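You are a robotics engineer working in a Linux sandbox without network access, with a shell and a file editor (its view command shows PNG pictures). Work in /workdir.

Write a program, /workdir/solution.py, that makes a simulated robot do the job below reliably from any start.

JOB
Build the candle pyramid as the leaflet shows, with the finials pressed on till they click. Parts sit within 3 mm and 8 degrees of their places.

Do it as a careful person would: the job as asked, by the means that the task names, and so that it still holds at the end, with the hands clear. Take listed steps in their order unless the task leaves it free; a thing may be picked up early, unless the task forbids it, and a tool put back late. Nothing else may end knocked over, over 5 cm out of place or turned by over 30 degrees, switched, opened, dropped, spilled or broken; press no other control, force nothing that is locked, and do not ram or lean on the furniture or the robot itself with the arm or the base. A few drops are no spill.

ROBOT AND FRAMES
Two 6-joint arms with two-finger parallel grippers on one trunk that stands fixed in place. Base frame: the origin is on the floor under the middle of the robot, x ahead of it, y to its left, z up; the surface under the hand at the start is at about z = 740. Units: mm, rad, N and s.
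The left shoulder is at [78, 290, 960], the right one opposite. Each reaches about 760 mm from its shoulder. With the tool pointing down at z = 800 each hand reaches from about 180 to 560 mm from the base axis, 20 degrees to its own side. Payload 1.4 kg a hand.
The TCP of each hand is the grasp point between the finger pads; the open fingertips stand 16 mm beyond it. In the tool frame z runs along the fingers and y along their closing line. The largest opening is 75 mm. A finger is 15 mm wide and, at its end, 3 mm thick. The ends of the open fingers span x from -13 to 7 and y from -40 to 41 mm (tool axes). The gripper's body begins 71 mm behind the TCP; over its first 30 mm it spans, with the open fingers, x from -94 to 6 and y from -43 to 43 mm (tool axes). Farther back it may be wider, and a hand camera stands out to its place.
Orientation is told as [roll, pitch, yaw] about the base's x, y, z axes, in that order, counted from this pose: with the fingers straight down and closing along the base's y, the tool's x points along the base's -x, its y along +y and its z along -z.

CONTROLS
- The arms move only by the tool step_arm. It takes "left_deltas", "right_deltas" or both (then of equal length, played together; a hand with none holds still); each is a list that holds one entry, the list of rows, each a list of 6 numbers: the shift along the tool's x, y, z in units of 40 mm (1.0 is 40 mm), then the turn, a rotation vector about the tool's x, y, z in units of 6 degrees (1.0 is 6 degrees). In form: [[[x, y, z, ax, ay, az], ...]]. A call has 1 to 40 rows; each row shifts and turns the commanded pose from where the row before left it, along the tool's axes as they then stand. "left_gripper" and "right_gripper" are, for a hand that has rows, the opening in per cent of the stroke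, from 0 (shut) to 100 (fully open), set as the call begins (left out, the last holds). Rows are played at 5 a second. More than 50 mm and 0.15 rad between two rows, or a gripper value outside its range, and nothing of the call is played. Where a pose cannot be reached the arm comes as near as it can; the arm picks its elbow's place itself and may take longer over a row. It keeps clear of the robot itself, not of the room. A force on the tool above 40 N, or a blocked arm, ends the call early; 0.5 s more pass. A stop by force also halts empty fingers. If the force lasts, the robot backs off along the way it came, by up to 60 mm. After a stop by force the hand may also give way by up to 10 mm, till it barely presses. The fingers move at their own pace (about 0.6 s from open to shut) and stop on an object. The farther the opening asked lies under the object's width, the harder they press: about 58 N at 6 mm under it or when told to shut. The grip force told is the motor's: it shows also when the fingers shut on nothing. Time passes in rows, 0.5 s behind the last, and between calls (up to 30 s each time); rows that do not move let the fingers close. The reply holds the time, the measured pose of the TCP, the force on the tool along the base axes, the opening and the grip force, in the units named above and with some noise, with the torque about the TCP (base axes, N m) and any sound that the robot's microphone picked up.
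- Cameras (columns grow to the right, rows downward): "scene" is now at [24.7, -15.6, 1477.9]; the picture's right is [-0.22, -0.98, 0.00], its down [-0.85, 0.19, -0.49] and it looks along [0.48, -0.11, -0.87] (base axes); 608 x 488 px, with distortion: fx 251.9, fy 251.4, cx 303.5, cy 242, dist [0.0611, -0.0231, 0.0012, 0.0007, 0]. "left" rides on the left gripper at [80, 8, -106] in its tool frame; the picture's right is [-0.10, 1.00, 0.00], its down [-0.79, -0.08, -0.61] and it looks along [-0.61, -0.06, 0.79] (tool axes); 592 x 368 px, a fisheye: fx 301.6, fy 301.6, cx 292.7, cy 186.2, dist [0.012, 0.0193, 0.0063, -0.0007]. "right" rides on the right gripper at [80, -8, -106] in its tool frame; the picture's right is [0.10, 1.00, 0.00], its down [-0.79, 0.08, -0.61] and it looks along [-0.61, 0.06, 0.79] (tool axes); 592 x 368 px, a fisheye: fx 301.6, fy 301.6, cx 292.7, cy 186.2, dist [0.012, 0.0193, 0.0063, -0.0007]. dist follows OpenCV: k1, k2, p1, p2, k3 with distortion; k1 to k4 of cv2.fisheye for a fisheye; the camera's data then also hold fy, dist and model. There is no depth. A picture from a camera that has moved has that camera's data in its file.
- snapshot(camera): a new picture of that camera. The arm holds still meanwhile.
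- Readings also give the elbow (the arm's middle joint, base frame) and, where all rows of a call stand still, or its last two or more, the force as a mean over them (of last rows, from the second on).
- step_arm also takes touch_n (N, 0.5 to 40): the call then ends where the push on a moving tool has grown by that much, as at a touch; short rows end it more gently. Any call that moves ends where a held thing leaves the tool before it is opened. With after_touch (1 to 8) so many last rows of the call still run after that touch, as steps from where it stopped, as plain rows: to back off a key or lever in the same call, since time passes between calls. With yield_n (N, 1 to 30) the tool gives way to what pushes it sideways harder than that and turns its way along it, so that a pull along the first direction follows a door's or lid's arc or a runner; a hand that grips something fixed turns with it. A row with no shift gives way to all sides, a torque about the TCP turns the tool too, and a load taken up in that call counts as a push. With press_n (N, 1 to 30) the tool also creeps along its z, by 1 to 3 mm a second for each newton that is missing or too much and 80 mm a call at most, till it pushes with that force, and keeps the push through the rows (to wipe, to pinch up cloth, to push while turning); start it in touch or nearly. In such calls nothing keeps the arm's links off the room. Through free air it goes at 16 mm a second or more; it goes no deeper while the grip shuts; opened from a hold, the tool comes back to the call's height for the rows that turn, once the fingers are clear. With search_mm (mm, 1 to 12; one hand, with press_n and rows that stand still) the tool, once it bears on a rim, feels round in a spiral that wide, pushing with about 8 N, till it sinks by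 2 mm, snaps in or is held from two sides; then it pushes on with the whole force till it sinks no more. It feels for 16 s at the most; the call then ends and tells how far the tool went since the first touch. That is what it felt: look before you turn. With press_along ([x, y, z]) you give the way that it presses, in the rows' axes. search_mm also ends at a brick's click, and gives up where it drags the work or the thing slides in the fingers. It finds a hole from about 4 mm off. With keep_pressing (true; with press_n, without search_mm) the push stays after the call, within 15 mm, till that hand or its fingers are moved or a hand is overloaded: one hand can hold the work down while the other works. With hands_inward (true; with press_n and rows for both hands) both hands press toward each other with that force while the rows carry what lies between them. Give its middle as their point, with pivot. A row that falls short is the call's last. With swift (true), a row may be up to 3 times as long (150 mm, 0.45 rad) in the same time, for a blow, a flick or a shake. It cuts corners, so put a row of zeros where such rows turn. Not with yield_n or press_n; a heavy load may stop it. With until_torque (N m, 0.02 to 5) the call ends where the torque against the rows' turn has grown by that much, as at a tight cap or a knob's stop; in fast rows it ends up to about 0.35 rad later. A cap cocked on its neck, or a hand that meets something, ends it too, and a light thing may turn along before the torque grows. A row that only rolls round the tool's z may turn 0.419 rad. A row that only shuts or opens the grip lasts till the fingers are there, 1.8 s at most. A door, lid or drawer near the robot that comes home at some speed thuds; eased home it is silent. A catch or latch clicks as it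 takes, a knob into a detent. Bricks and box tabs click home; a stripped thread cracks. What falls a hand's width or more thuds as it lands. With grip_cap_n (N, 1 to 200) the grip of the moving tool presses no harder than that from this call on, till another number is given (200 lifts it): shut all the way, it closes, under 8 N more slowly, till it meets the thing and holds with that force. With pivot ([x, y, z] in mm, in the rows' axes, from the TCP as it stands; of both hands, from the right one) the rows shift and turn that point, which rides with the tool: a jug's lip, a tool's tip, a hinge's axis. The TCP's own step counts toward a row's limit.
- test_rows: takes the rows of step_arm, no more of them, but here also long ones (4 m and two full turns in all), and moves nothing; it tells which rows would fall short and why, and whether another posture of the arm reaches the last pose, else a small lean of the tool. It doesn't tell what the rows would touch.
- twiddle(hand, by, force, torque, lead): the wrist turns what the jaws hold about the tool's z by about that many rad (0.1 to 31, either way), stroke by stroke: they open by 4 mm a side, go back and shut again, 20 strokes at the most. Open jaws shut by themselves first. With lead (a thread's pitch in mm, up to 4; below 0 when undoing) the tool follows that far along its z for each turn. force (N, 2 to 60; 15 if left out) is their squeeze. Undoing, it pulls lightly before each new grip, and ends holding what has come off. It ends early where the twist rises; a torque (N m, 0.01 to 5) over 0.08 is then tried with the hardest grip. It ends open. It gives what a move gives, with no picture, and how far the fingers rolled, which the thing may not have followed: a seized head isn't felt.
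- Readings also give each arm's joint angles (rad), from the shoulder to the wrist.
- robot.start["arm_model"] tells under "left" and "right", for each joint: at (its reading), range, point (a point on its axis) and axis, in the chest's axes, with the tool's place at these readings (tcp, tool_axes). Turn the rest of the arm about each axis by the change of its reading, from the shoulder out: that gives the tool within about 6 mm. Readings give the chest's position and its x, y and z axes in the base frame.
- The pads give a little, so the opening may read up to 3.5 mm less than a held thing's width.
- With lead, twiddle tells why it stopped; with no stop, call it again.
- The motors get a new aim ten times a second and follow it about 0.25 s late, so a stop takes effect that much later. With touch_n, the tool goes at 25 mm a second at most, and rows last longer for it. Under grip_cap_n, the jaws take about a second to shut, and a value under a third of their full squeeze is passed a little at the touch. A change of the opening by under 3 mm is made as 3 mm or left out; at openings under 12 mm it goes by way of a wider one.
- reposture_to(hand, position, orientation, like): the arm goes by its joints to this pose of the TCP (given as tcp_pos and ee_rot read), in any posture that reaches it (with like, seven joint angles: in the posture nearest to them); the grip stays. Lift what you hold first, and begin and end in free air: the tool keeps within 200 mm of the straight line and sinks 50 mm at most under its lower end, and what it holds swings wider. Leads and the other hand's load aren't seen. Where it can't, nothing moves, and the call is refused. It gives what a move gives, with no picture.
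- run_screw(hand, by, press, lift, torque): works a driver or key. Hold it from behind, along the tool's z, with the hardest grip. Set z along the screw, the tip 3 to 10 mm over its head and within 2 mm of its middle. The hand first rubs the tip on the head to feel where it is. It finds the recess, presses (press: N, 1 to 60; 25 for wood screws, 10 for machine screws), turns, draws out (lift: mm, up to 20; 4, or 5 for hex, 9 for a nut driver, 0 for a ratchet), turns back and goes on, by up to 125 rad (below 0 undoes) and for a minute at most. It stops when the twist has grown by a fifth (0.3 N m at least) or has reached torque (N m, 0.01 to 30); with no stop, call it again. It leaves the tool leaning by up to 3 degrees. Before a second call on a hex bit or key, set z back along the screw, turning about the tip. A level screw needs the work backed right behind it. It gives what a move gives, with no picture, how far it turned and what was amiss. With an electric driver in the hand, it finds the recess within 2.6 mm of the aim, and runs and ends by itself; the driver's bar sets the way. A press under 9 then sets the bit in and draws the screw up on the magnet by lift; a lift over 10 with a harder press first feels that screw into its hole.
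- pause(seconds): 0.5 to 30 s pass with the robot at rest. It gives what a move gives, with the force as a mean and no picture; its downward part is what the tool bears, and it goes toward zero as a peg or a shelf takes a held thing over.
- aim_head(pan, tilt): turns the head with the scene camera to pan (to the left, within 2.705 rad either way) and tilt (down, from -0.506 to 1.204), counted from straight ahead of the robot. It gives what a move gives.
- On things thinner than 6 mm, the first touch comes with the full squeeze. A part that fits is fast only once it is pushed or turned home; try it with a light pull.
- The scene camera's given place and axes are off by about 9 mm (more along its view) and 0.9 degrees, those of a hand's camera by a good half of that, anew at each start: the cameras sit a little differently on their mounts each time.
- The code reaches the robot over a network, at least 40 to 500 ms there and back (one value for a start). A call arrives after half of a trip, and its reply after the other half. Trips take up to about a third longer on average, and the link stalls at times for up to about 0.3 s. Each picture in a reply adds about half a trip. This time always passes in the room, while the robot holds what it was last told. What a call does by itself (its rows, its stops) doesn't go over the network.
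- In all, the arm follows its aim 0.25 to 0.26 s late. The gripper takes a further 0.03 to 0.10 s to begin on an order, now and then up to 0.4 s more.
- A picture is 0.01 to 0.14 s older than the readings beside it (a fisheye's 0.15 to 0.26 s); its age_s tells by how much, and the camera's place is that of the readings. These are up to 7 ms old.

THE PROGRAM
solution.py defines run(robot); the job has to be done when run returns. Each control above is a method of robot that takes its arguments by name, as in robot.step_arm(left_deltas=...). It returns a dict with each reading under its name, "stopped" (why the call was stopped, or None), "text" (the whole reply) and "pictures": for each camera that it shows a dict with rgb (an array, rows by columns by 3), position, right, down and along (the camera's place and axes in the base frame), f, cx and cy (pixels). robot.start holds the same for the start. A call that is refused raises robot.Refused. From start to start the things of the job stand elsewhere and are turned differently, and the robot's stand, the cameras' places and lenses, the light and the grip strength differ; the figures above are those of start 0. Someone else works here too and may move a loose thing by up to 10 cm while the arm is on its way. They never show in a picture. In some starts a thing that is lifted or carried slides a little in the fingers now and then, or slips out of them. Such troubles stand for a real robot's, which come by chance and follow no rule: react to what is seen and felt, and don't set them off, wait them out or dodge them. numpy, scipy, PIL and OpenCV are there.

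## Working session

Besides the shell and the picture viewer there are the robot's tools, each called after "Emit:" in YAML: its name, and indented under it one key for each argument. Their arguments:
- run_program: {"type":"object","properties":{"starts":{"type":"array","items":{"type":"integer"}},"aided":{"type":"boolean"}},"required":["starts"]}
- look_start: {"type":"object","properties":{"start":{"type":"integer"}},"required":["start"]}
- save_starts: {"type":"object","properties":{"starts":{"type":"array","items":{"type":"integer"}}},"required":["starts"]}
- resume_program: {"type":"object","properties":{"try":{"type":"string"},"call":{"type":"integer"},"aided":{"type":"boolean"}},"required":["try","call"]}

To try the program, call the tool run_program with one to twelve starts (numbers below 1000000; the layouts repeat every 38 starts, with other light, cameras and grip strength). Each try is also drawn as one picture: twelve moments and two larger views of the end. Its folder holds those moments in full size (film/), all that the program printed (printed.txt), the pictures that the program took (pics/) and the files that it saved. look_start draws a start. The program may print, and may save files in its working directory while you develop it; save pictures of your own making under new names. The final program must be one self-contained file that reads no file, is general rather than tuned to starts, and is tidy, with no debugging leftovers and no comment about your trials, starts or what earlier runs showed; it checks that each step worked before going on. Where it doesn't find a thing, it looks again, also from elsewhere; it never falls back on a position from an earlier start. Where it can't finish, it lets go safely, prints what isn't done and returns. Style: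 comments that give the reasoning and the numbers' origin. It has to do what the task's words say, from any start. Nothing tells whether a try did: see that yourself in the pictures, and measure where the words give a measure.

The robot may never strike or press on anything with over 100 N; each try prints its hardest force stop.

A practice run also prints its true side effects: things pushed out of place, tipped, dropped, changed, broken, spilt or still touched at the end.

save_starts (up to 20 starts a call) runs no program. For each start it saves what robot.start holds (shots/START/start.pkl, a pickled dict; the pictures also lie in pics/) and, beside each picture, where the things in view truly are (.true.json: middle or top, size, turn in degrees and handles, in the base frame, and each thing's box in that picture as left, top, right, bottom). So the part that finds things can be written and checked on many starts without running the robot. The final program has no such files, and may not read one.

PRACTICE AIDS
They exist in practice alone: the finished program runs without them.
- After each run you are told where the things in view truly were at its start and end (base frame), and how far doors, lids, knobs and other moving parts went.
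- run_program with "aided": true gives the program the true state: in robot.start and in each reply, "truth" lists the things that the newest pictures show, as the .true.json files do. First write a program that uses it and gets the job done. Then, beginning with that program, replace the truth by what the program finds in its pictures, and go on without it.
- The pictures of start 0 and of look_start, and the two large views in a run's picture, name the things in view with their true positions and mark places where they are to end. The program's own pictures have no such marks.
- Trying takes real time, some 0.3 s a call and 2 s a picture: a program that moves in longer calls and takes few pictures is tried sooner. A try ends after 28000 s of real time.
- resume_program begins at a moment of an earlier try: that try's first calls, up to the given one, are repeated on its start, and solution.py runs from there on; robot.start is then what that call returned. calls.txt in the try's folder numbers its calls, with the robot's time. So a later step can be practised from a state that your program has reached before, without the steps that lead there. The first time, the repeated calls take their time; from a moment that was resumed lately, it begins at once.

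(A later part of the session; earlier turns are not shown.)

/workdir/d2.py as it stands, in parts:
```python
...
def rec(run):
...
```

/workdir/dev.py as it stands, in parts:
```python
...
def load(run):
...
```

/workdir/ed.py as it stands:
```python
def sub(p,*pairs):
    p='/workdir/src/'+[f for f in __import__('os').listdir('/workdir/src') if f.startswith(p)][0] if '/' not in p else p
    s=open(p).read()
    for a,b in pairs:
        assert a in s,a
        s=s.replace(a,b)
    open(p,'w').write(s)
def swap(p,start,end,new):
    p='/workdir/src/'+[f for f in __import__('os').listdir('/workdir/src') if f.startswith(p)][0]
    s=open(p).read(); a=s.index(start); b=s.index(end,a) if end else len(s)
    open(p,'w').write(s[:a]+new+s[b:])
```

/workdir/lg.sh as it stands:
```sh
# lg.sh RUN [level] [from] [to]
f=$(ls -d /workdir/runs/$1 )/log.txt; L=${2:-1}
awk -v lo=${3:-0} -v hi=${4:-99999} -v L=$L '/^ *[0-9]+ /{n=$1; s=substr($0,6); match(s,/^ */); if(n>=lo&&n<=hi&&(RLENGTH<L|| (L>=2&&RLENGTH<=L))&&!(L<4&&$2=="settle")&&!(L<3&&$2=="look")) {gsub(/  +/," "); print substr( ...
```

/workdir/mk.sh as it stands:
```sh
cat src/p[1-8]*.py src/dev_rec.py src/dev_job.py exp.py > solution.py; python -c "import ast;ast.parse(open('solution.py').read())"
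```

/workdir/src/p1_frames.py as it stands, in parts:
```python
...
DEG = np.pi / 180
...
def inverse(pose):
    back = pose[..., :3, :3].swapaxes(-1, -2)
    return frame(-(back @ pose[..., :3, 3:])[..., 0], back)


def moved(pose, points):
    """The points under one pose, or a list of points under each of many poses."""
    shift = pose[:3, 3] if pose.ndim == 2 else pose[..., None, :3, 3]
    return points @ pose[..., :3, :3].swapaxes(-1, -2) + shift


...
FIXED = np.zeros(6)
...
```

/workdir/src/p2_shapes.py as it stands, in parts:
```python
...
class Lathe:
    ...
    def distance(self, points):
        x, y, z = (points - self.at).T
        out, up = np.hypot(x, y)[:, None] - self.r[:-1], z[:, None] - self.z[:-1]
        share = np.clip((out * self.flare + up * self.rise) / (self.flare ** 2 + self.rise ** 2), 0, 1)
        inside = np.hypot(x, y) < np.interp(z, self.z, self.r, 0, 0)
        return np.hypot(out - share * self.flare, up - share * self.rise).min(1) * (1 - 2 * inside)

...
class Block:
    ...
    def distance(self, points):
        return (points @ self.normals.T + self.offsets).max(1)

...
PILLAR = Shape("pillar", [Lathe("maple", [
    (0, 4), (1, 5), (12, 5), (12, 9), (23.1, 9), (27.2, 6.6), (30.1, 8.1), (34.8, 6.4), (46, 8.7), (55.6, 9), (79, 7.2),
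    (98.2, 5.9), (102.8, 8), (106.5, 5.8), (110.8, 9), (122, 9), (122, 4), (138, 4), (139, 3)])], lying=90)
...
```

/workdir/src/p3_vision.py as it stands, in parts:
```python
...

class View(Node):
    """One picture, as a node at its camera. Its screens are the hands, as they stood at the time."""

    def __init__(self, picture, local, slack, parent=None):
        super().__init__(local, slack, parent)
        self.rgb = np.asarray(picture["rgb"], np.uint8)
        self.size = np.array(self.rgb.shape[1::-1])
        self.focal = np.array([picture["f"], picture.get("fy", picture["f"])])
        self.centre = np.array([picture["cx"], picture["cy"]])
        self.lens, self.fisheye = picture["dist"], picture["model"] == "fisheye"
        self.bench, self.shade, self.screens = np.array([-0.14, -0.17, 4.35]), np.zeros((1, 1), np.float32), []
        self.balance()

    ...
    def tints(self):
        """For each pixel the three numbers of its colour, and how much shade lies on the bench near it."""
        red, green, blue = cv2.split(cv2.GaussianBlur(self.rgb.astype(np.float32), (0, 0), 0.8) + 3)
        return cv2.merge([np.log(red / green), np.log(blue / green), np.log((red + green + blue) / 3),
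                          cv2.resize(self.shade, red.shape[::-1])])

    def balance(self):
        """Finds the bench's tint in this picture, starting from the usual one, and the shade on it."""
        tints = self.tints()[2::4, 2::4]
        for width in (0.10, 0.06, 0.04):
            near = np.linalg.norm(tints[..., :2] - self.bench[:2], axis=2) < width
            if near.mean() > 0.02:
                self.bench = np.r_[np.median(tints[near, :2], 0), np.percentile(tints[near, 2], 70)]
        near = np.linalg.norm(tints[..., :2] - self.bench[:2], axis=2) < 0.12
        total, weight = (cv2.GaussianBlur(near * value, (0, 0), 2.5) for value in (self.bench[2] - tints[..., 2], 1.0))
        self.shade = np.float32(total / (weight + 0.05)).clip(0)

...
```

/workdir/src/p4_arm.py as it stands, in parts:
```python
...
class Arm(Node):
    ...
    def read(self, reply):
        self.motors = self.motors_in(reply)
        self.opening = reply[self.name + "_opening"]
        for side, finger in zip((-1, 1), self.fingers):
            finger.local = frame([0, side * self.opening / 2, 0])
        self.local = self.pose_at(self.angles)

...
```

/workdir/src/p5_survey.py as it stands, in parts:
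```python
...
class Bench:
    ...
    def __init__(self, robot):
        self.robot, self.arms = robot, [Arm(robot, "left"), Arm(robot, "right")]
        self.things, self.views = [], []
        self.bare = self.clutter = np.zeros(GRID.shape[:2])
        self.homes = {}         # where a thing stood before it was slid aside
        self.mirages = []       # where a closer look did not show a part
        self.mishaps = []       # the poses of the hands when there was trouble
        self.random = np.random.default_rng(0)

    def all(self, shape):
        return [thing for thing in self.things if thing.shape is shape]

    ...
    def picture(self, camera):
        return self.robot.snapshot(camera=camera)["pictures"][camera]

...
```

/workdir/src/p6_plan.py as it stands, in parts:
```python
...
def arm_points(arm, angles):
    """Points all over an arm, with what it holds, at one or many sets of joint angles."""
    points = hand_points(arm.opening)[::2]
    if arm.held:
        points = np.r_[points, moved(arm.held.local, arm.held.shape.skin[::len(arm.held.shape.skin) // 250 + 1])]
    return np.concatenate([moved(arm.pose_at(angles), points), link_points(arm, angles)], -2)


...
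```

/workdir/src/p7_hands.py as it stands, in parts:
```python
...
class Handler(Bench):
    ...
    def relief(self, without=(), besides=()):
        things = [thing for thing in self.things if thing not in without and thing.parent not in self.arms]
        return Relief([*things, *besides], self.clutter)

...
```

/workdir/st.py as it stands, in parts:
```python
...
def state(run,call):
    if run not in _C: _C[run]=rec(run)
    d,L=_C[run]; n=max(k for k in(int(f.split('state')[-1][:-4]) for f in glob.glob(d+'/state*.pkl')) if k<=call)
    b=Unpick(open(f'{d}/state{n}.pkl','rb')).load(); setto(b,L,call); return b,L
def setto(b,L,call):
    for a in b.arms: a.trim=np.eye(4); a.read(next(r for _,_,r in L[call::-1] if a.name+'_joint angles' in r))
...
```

View /workdir/tmp/a.png

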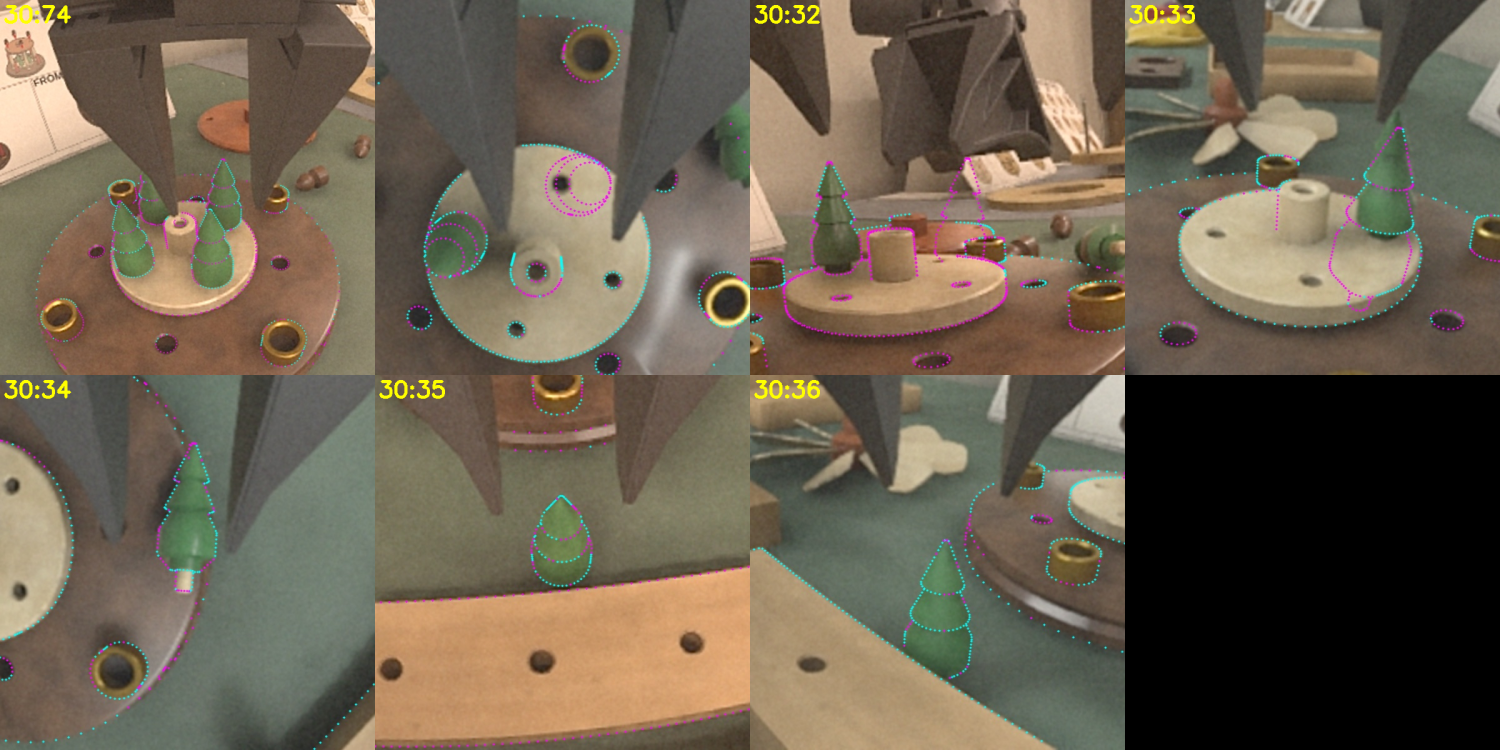

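```bash
cd /workdir && grep -n "COLOURS" -B4 -A16 src/p2* | head -40; cat > tmp/q.py <<'E'
exec(open('/workdir/st.py').read())
for d in sorted(glob.glob('/workdir/runs/038_*')):
    run=d.split('/')[-1]; d,L=rec(run); out=run[4:]
    for cam in('scene','left','right'):
        B=[]
        for n,k,r in L:
            if n=='snapshot' and k['camera']==cam: B.append(r['pictures'][cam])
        B=B[:9]+B[9::8]; T=[]
        for p in B:
            p=dict(p); p['rgb']=cv2.imread(p['file'])[:,:,::-1]; T.append(View(p,np.eye(4),FIXED).bench)
        T=np.array(T); out+=' | %s %s sd %s'%(cam[0],np.median(T,0).round(2),T.std(0).round(2))
    print(out)
E
python tmp/q.py
```

```text
1-# ---------------------------------------------------------------- shapes
2-
3-# Each colour as log(red / green), log(blue / green) and log(brightness), counted from the
4-# bench's green, then the spread of each. They were sampled on the parts in pictures.
5:COLOURS = {
6-    "bench": (0.00, 0.00, -0.15, 0.05, 0.06, 0.55),
7-    "maple": (0.24, -0.08, 0.40, 0.05, 0.06, 0.40),
8-    "beech": (0.32, -0.14, 0.30, 0.05, 0.06, 0.40),
9-    "cherry": (0.59, -0.19, 0.00, 0.10, 0.08, 0.40),
10-    "walnut": (0.34, -0.04, -0.30, 0.08, 0.06, 0.35),
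11-    "red": (1.05, 0.00, -0.25, 0.20, 0.12, 0.45),
12-    "fir": (-0.24, -0.28, -0.25, 0.12, 0.10, 0.45),
13-    "brass": (0.40, -0.48, -0.15, 0.09, 0.18, 0.50),
14-    "steel": (0.19, 0.02, -0.05, 0.05, 0.07, 0.50),
15-    "hand": (0.17, 0.08, -0.50, 0.07, 0.07, 0.50),
16-    "paper": (0.19, 0.07, 0.80, 0.04, 0.06, 0.30),
17-    "grey": (0.12, 0.16, 0.10, 0.04, 0.05, 0.30),
18-}
19:COLOUR_NAMES = list(COLOURS)
20-
21-
22-class Lathe:
23-    """A turned solid, upright at (x, y), from its profile of (height, radius) pairs."""
24-
25-    def __init__(self, colour, profile, at=(0, 0)):
26-        self.colour, self.at = colour, np.array([at[0], at[1], 0.0])
27-        closed = np.array([(profile[0][0], 0)] + profile + [(profile[-1][0], 0)], float)
28-        self.z, self.r = closed.T
29-        self.rise, self.flare = np.diff(self.z), np.diff(self.r)
30-        self.walls = np.flatnonzero(self.rise > 0)
31-
32-    def shifted(self, shift):
33-        return Lathe(self.colour, list(zip(self.z + shift[2], self.r))[1:-1], self.at + shift)
34-
35-    def outline(self, eye, spacing):
start21 | s [-0.07 -0.21  4.38] sd [0. 0. 0.] | l [-0.13 -0.17  4.43] sd [0.01 0.01 0.08] | r [-0.17 -0.16  4.28] sd [0.01 0.   0.08]
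start23 | s [-0.13 -0.21  4.42] sd [0. 0. 0.] | l [-0.14 -0.18  4.44] sd [0.01 0.01 0.08] | r [-0.12 -0.18  4.36] sd [0.01 0.01 0.06]
start24 | s [-0.13 -0.19  4.34] sd [0. 0. 0.] | l [-0.16 -0.18  4.37] sd [0.01 0.   0.07] | r [-0.13 -0.18  4.39] sd [0.01 0.   0.06]
start26 | s [-0.17 -0.18  4.48] sd [0. 0. 0.] | l [-0.13 -0.2   4.41] sd [0.02 0.02 0.14] | r [-0.1  -0.21  4.44] sd [0.01 0.01 0.06]
start27 | s [-0.13 -0.2   4.29] sd [0. 0. 0.] | l [-0.12 -0.17  4.37] sd [0.01 0.01 0.07] | r [-0.14 -0.17  4.35] sd [0.05 0.02 0.06]
start29 | s [-0.13 -0.2   4.42] sd [0. 0. 0.] | l [-0.13 -0.22  4.4 ] sd [0.01 0.01 0.07] | r [-0.09 -0.23  4.37] sd [0.02 0.02 0.1 ]
start30 | s [-0.15 -0.19  4.38] sd [0. 0. 0.] | l [-0.14 -0.17  4.35] sd [0. 0. 0.] | r [-0.14 -0.16  4.29] sd [0.01 0.   0.06]
start32 | s [-0.17 -0.16  4.3 ] sd [0. 0. 0.] | l [-0.16 -0.14  4.36] sd [0.01 0.01 0.08] | r [-0.18 -0.11  4.39] sd [0.01 0.01 0.05]
start33 | s [-0.14 -0.17  4.37] sd [0. 0. 0.] | l [-0.18 -0.15  4.27] sd [0.01 0.01 0.04] | r [-0.13 -0.17  4.32] sd [0.01 0.01 0.06]
start34 | s [-0.1  -0.2   4.29] sd [0. 0. 0.] | l [-0.12 -0.17  4.37] sd [0.01 0.01 0.07] | r [-0.11 -0.18  4.3 ] sd [0.01 0.01 0.1 ]
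start35 | s [-0.13 -0.18  4.21] sd [0. 0. 0.] | l [-0.16 -0.16  4.3 ] sd [0.02 0.02 0.11] | r [-0.14 -0.15  4.26] sd [0.01 0.01 0.07]
start36 | s [-0.14 -0.13  4.29] sd [0. 0. 0.] | l [-0.13 -0.17  4.32] sd [0.01 0.01 0.08] | r [-0.12 -0.19  4.29] sd [0.01 0.01 0.07]
```

```bash
cd /workdir && cat > tmp/q.py <<'E'
exec(open('/workdir/st.py').read())
R=[]
for f in sorted(glob.glob('/workdir/shots/*/start.pkl')):
    s=pickle.load(open(f,'rb'))
    for cam,p in s['pictures'].items():
        v=View(p,np.eye(4),FIXED); t=v.tints()[2::4,2::4].reshape(-1,4)
        E=np.arange(-.6,.4,.01); H=np.histogram2d(t[:,0],t[:,1],[E,E])[0]/len(t); H=ndimage.gaussian_filter(H,2)*25
        X,Y=np.meshgrid(E[:-1]+.005,E[:-1]+.005,indexing='ij')
        pk=np.argwhere((H==ndimage.maximum_filter(H,5))&(H>.01)&(X+Y<-.1)); pk=sorted(pk,key=lambda k:X[tuple(k)]+Y[tuple(k)])
        R.append((f.split('/')[-2],cam,v.bench,[(X[tuple(k)],Y[tuple(k)],H[tuple(k)]) for k in pk]))
A=np.array([r[3][0] for r in R]); print(len(R),A.mean(0),A.std(0),A.min(0),A.max(0),np.percentile(A[:,0]+A[:,1],[0,5,50,95,100]),np.percentile(A[:,0]-A[:,1],[0,5,50,95,100]))
for r in R:
    if np.linalg.norm(np.array(r[3][0][:2])-[-.14,-.17])>.08 or np.linalg.norm(r[2][:2]-r[3][0][:2])>.02: print(r[0],r[1],r[2],np.array(r[3]).round(2).tolist())
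S=np.array([p for r in R for p in r[3][1:]]); print(len(S),np.percentile(S[:,0]+S[:,1],[0,5,50]),np.percentile(S[:,0]-S[:,1],[0,5,50]),S[:,2].max())
E
python tmp/q.py
```

```text
114 [-0.13 -0.18  0.11] [0.03 0.03 0.06] [-0.23 -0.3   0.02] [ 0.06 -0.09  0.22] [-0.37 -0.34 -0.31 -0.27 -0.22] [-0.12 -0.04  0.05  0.12  0.36]
13 left [-0.21 -0.1   4.44] [[-0.21, -0.09, 0.19], [0.04, -0.18, 0.03], [0.14, -0.27, 0.08]]
22 scene [-0.08 -0.23  4.32] [[-0.07, -0.22, 0.04]]
25 scene [-0.21 -0.11  4.56] [[-0.2, -0.1, 0.05], [0.12, -0.28, 0.01]]
27 right [-0.05 -0.22  4.46] [[-0.04, -0.21, 0.14], [0.23, -0.37, 0.02], [0.19, -0.3, 0.02], [0.29, -0.39, 0.05]]
30 left [-0.14 -0.17  4.35] [[0.06, -0.3, 0.16]]
5 scene [-0.15 -0.12  4.64] [[-0.23, -0.13, 0.03], [-0.05, -0.09, 0.15]]
194 [-0.23 -0.2  -0.15] [0.04 0.18 0.5 ] 0.25756930718123683
```

```bash
cd /workdir && cat > tmp/e53.py <<'E'
import sys; sys.path.insert(0,'/workdir')
from ed import *
sub('p3',('''class View(Node):''','''def tints_of(rgb):
    red, green, blue = cv2.split(cv2.GaussianBlur(np.float32(rgb), (0, 0), 0.8) + 3)
    return [np.log(red / green), np.log(blue / green), np.log((red + green + blue) / 3)]


def bench_tint(rgb):
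    """The bench's tint in a picture that shows much of it. Under any cast it is the greenest of the common ones."""
    tints = np.reshape(tints_of(rgb), (3, -1)).T[::47]
    shares = cKDTree(tints[:, :2]).query_ball_point(tints[:, :2], 0.03, return_length=True) / len(tints)
    common = tints[shares >= min(0.04, shares.max())]
    return np.median(common[np.argsort(common[:, :2].sum(1))[:len(tints) // 25]], 0)


class View(Node):'''),
('np.array([-0.14, -0.17, 4.35]), np.zeros','picture["bench"], np.zeros'),
('''        red, green, blue = cv2.split(cv2.GaussianBlur(self.rgb.astype(np.float32), (0, 0), 0.8) + 3)
        return cv2.merge([np.log(red / green), np.log(blue / green), np.log((red + green + blue) / 3),
                          cv2.resize(self.shade, red.shape[::-1])])
''','''        return cv2.merge([*tints_of(self.rgb), cv2.resize(self.shade, self.rgb.shape[1::-1])])
'''),
('''starting from the usual one, and''','''starting from the camera's usual one, and'''),
('for width in (0.10, 0.06, 0.04):','for width in (0.07, 0.05, 0.04):'))
sub('p5',('''        self.things, self.views = [], []
''','''        self.things, self.views = [], []
        self.casts = {camera: bench_tint(picture["rgb"]) for camera, picture in robot.start["pictures"].items()}
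'''),
('''        return self.robot.snapshot(camera=camera)["pictures"][camera]''','''        return dict(self.robot.snapshot(camera=camera)["pictures"][camera], bench=self.casts[camera])'''))
E
python tmp/e53.py; bash mk.sh; cat > tmp/q.py <<'E'
exec(open('/workdir/st.py').read())
D=[]
for f in sorted(glob.glob('/workdir/shots/*/start.pkl')):
    s=pickle.load(open(f,'rb'))
    for cam,p in s['pictures'].items():
        t0=bench_tint(p['rgb']); v=View(dict(p,bench=t0),np.eye(4),FIXED); D.append(v.bench-t0)
        t=np.reshape(tints_of(p['rgb']),(3,-1)).T[::47]; sh=(np.linalg.norm(t[:,:2]-v.bench[:2],axis=1)<.03).mean()
        if np.abs(D[-1][:2]).max()>.035 or np.linalg.norm(t0[:2]-[-.14,-.17])>.1 or sh<.07: print(f.split('/')[-2],cam,t0,v.bench,round(sh,3))
print(np.mean(D,0),np.std(D,0))
d,L=rec('038_start30'); last=None
for c,(n,k,r) in enumerate(L):
    P=sorted((t['centre'][1],t['centre'][0],t['tilt']) for t in r.get('truth') or [] if 'pillar' in t['name'] and t['tilt']>1)
    if P and P!=last and len(P)>=len(last or []): print(c,P); last=P
for c in range(218,226):
    r=L[c][2]
    if L[c][0]=='step_arm': print(c,list(L[c][1])[0],r['left_tcp_pos'],r['left_ee_rot'],r['left_wrist_force'])
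E
python tmp/q.py
```

```text
0 scene [-0.1  -0.17  4.45] [-0.11 -0.18  4.35] 0.045
1 scene [-0.14 -0.19  4.46] [-0.14 -0.19  4.47] 0.048
11 scene [-0.13 -0.18  4.2 ] [-0.14 -0.18  4.2 ] 0.05
11 right [-0.13 -0.15  4.18] [-0.13 -0.15  4.22] 0.052
12 scene [ 0.03 -0.16  4.68] [ 0.04 -0.14  4.73] 0.233
13 scene [-0.15 -0.16  4.26] [-0.14 -0.15  4.29] 0.068
13 left [-0.24 -0.12  4.41] [-0.21 -0.1   4.44] 0.252
14 scene [ 0.03 -0.15  4.68] [ 0.04 -0.14  4.71] 0.236
15 scene [-0.16 -0.17  4.46] [-0.15 -0.16  4.51] 0.059
16 scene [-0.09 -0.17  4.79] [-0.1  -0.18  4.77] 0.048
17 scene [ 0.07 -0.18  4.39] [ 0.09 -0.16  4.71] 0.232
18 scene [ 0.   -0.14  4.76] [ 0.01 -0.12  4.8 ] 0.147
19 scene [-0.03 -0.13  4.72] [-0.02 -0.11  4.79] 0.132
2 scene [-0.15 -0.17  4.5 ] [-0.14 -0.17  4.54] 0.06
20 scene [-0.11 -0.17  4.36] [-0.11 -0.17  4.4 ] 0.054
21 scene [-0.07 -0.2   4.36] [-0.07 -0.2   4.39] 0.051
22 scene [-0.08 -0.22  4.33] [-0.08 -0.23  4.32] 0.048
23 scene [-0.13 -0.2   4.39] [-0.13 -0.21  4.42] 0.049
23 right [-0.13 -0.19  4.33] [-0.13 -0.19  4.35] 0.059
25 scene [-0.21 -0.11  4.53] [-0.21 -0.11  4.56] 0.067
25 right [-0.12 -0.17  4.42] [-0.12 -0.17  4.46] 0.054
26 scene [-0.17 -0.18  4.41] [-0.17 -0.18  4.47] 0.061
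27 scene [ 0.04 -0.17  4.71] [ 0.04 -0.16  4.72] 0.212
28 scene [-0.16 -0.17  4.3 ] [-0.15 -0.17  4.34] 0.062
29 scene [ 0.03 -0.18  4.78] [ 0.04 -0.16  4.86] 0.217
3 scene [-0.11 -0.18  4.64] [-0.11 -0.18  4.66] 0.051
30 scene [ 0.02 -0.17  4.49] [ 0.02 -0.15  4.83] 0.187
30 left [ 0.03 -0.32  4.32] [ 0.05 -0.3   4.35] 0.22
32 scene [-0.17 -0.15  4.29] [-0.17 -0.15  4.31] 0.052
33 scene [-0.14 -0.17  4.34] [-0.14 -0.16  4.38] 0.058
34 scene [-0.11 -0.2   4.25] [-0.1  -0.2   4.29] 0.069
36 scene [ 0.03 -0.1   4.71] [ 0.03 -0.09  4.75] 0.209
37 scene [-0.15 -0.19  4.38] [-0.15 -0.19  4.41] 0.048
4 scene [-0.13 -0.15  4.37] [-0.14 -0.15  4.34] 0.05
5 scene [-0.22 -0.13  4.31] [-0.23 -0.14  4.26] 0.047
6 scene [ 0.05 -0.16  4.78] [ 0.05 -0.15  4.82] 0.243
7 scene [-0.12 -0.19  4.44] [-0.11 -0.18  4.48] 0.069
7 right [-0.14 -0.18  4.45] [-0.14 -0.17  4.49] 0.06
8 scene [ 0.02 -0.14  4.77] [ 0.03 -0.13  4.83] 0.228
9 scene [ 0.07 -0.18  4.79] [ 0.07 -0.17  4.85] 0.218
[0.01 0.01 0.04] [0.01 0.01 0.05]
118 [(290.0, 298.0, 14), (348.0, 310.0, 14)]
121 [(290.0, 298.0, 15), (348.0, 310.0, 14)]
122 [(289.0, 298.0, 15), (348.0, 310.0, 14)]
132 [(289.0, 298.0, 16), (348.0, 310.0, 14)]
138 [(289.0, 298.0, 16), (369.0, 304.0, 16)]
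221 [(289.0, 298.0, 15), (369.0, 304.0, 16)]
218 right_deltas [285.1, 492.1, 992.2] [0.005, -0.183, 0.696] [-1.0, -1.2, -1.2]
219 right_deltas [285.1, 492.1, 992.2] [0.005, -0.183, 0.696] [-0.9, -1.4, -1.1]
220 right_deltas [285.1, 492.1, 992.2] [0.005, -0.183, 0.696] [-1.2, -2.6, -0.7]
221 left_deltas [400.6, 103.5, 860.4] [-0.024, -1.074, -1.054] [-1.1, -0.8, 2.0]
222 left_deltas [399.0, 104.0, 858.6] [-0.04, -1.067, -1.042] [1.9, -0.7, 0.4]
223 left_deltas [393.9, 105.7, 834.4] [-0.056, -1.061, -1.03] [-2.3, -1.2, -0.6]
```

```bash
cd /workdir && python - <<'E'
import sys; sys.path.insert(0,'/workdir')
from ed import *
sub('p3',('min(0.04, shares.max())','min(0.015, shares.max())'),('[:len(tints) // 25]','[:len(tints) // 50]'))
E
bash mk.sh; bash lg.sh 038_start30 3 40 125 | grep -v find | cut -c1-120; cat > tmp/q.py <<'E'
exec(open('/workdir/st.py').read())
D=[]
for f in sorted(glob.glob('/workdir/shots/*/start.pkl')):
    s=pickle.load(open(f,'rb'))
    for cam,p in s['pictures'].items():
        t0=bench_tint(p['rgb']); v=View(dict(p,bench=t0),np.eye(4),FIXED); D.append(v.bench-t0)
        if np.abs(D[-1][:2]).max()>.04 or np.linalg.norm(v.bench[:2]-[-.14,-.17])>.1: print(f.split('/')[-2],cam,t0,v.bench)
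print(np.mean(D,0),np.std(D,0))
b,L=state('038_start30',100); a=b.arms[0]; print(a.calibration.zeros/DEG,a.calibration.root,b.arms[1].calibration.zeros/DEG,b.arms[1].calibration.root)
P=b.all(PILLAR); print([p.middle for p in P]); rel=b.relief()
for c in range(44,122):
    n,k,r=L[c]
    T=[(t['centre'][1],t['tilt']) for t in r.get('truth') or [] if 'pillar' in t['name']]
    if 'left_deltas' in k:
        setto(b,L,c); pts=arm_points(a,a.angles); print(c,a.place,r['left_wrist_force'],np.round([p.shape.distance(moved(inverse(p.pose),pts)).min() for p in P]))
    elif T and n=='snapshot': print(c,T)
E
python tmp/q.py
```

```text
 70 fallen
 97 fallen
 97 CHECKPOINT survey t=284 cpu=199 mem=228
 97 FETCH turntable for [462.67 62.49 763.22] cost 1.92
 97 pick [ 366.53 -199.18 753.38] tilt 0 right 0.98 [ 0.45 0.35 -0.82]
 101 look 1 cr78 lo96 tu74 arm [ 1.6 0.6 -0.8]
 105 look 2 cr78 lo93 tu77 arm [ 1. 0.4 -0.2]
 105 at grasp [-0.55 0.08 0.42]
 106 opening 16.50 18 [12.47 0.24 26.05]
 108 look 3 cr80 lo96 tu81 arm [-0.5 -0.3 0.1]
 108 deliver SEAT [462.67 62.48 776.62] 0.86 [ 0.45 0.36 -0.82]
 117 observer [-136.94 237.19 58.22] 0.75 1037 20
 120 look 4 va72 ba55 tu81 | cr75 ba50 tu24 arm [ 1. -1.5 -1.7]
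<run_path>.Trouble: the turntable is not where it was expected
RuntimeError: stop
13 left [-0.24 -0.12  4.41] [-0.21 -0.1   4.44]
27 right [-0.07 -0.23  4.45] [-0.05 -0.22  4.46]
30 left [ 0.03 -0.33  4.31] [ 0.05 -0.3   4.35]
[0.02 0.02 0.04] [0.01 0.01 0.02]
[ 0.16 -0.92  0.36 -1.68 -1.25 -1.18] [ 65.59 303.   959.12] [ 0.68 -0.18  0.33 -5.68 -1.39  0.39] [  54.58 -303.39  962.82]
[]
44 [(356.0, 0), (308.0, 0), (260.0, 0), (212.0, 0)]
45 [212.45 344.94 990.59] [1.5, -0.3, 0.2] []
46 [(356.0, 0), (308.0, 0), (260.0, 0), (212.0, 0)]
47 [ 439.77  331.12 1009.38] [-4.1, -1.6, -2.2] []
48 [(356.0, 0), (308.0, 0), (260.0, 0), (212.0, 0)]
49 [512.36 224.25 995.59] [2.8, -1.7, -0.4] []
50 [(356.0, 0), (308.0, 0), (260.0, 0), (212.0, 0)]
51 [ 413.1    62.95 1000.92] [-0.9, 1.4, -1.3] []
52 [(356.0, 0), (308.0, 0), (260.0, 0), (212.0, 0)]
53 [ 438.24   48.01 1008.23] [-9.8, 4.8, -7.7] []
54 [(356.0, 0), (308.0, 0), (260.0, 0), (212.0, 0)]
55 [232.55  91.91 989.47] [2.6, -4.5, 1.0] []
56 [(356.0, 0), (308.0, 0), (260.0, 0), (212.0, 0)]
57 [ 358.42  101.96 1000.47] [-1.8, 0.4, -1.8] []
58 [(356.0, 0), (308.0, 0), (260.0, 0), (212.0, 0)]
59 [346.54 196.58 980.35] [-0.8, -1.6, -0.1] []
60 [(356.0, 0), (308.0, 0), (260.0, 0), (212.0, 0)]
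61 [294.46 505.18 997.11] [0.1, -0.7, -2.3] []
63 [(356.0, 0), (308.0, 0), (260.0, 0), (212.0, 0)]
65 [(356.0, 0), (308.0, 0), (260.0, 0), (212.0, 0)]
67 [(356.0, 0), (308.0, 0), (260.0, 0), (212.0, 0)]
69 [(356.0, 0), (308.0, 0), (260.0, 0), (212.0, 0)]
71 [(356.0, 0), (308.0, 0), (260.0, 0), (212.0, 0)]
72 [245.32 326.39 991.18] [0.9, 0.8, 0.5] []
73 [(356.0, 0), (308.0, 0), (260.0, 0), (212.0, 0)]
74 [ 411.1   301.9  1009.16] [-3.7, -0.3, -1.5] []
75 [(356.0, 0), (308.0, 0), (260.0, 0), (212.0, 0)]
76 [524.09 220.35 993.39] [-0.9, -0.4, -1.3] []
77 [(356.0, 0), (308.0, 0), (260.0, 0), (212.0, 0)]
78 [403.36 235.01 997.83] [-2.5, 1.6, -4.5] []
79 [(356.0, 0), (308.0, 0), (260.0, 0), (212.0, 0)]
80 [ 384.13   89.37 1000.47] [-3.1, 2.5, -1.9] []
81 [(356.0, 0), (308.0, 0), (260.0, 0), (212.0, 0)]
82 [255.92  85.52 990.44] [2.4, -0.9, 0.9] []
83 [(356.0, 0), (308.0, 0), (260.0, 0), (212.0, 0)]
84 [ 388.35  123.75 1001.59] [2.9, -2.5, 1.6] []
85 [(356.0, 0), (308.0, 0), (260.0, 0), (212.0, 0)]
86 [323.91 214.1  981.73] [-1.7, 0.3, -0.4] []
87 [(356.0, 0), (308.0, 0), (260.0, 0), (212.0, 0)]
88 [293.55 503.18 996.23] [-0.3, -1.0, -1.7] []
90 [(356.0, 0), (308.0, 0), (260.0, 0), (212.0, 0)]
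92 [(356.0, 0), (308.0, 0), (260.0, 0), (212.0, 0)]
94 [(356.0, 0), (308.0, 0), (260.0, 0), (212.0, 0)]
96 [(356.0, 0), (308.0, 0), (260.0, 0), (212.0, 0)]
101 [(356.0, 0), (308.0, 0), (260.0, 0), (212.0, 0)]
105 [(356.0, 0), (308.0, 0), (260.0, 0), (212.0, 0)]
108 [(356.0, 0), (308.0, 0), (260.0, 0), (212.0, 0)]
118 [420.45 223.26 851.78] [-3.4, 0.2, 1.6] []
119 [(348.0, 14), (290.0, 14), (258.0, 0), (210.0, 0)]
120 [(348.0, 14), (290.0, 14), (258.0, 0), (210.0, 0)]
```

```bash
cd /workdir && wc -l src/*.py && ls && ls runs | tail -20
```

```text
    36 src/dev_job.py
    16 src/dev_rec.py
   167 src/p1_frames.py
   283 src/p2_shapes.py
   349 src/p3_vision.py
   343 src/p4_arm.py
   324 src/p5_survey.py
   243 src/p6_plan.py
   346 src/p7_hands.py
   417 src/p8_job.py
    14 src/p9_run.py
  2538 total
a1.py
a2.py
a3.py
a4.py
a4b.py
a5.py
a6.py
all4.sh
cam.py
d2.py
dev.py
ed.py
exp.py
exp_job.py
fin.py
ins.py
kin.py
kin_test.py
lay.py
lg.sh
lk.py
lk2.py
mall.sh
mk.sh
mock.py
mock2.py
mock_more.py
mp.py
opt.py
pics
rp.py
rs.py
runs
shots
solution.py
src
st.py
start0
synth.py
t1.py
t10.py
t11.py
t12.py
t2.py
t3.py
t4.py
t5.py
t6.py
t7.py
t8.py
t9.py
tmp
tr.py
xlib.py
xlib2.py
036_start2
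036_start20
036_start4
036_start6
036_start8
036_start9
037_start9
038_start21
038_start23
038_start24
038_start26
038_start27
038_start29
038_start30
038_start32
038_start33
038_start34
038_start35
038_start36
rp
```

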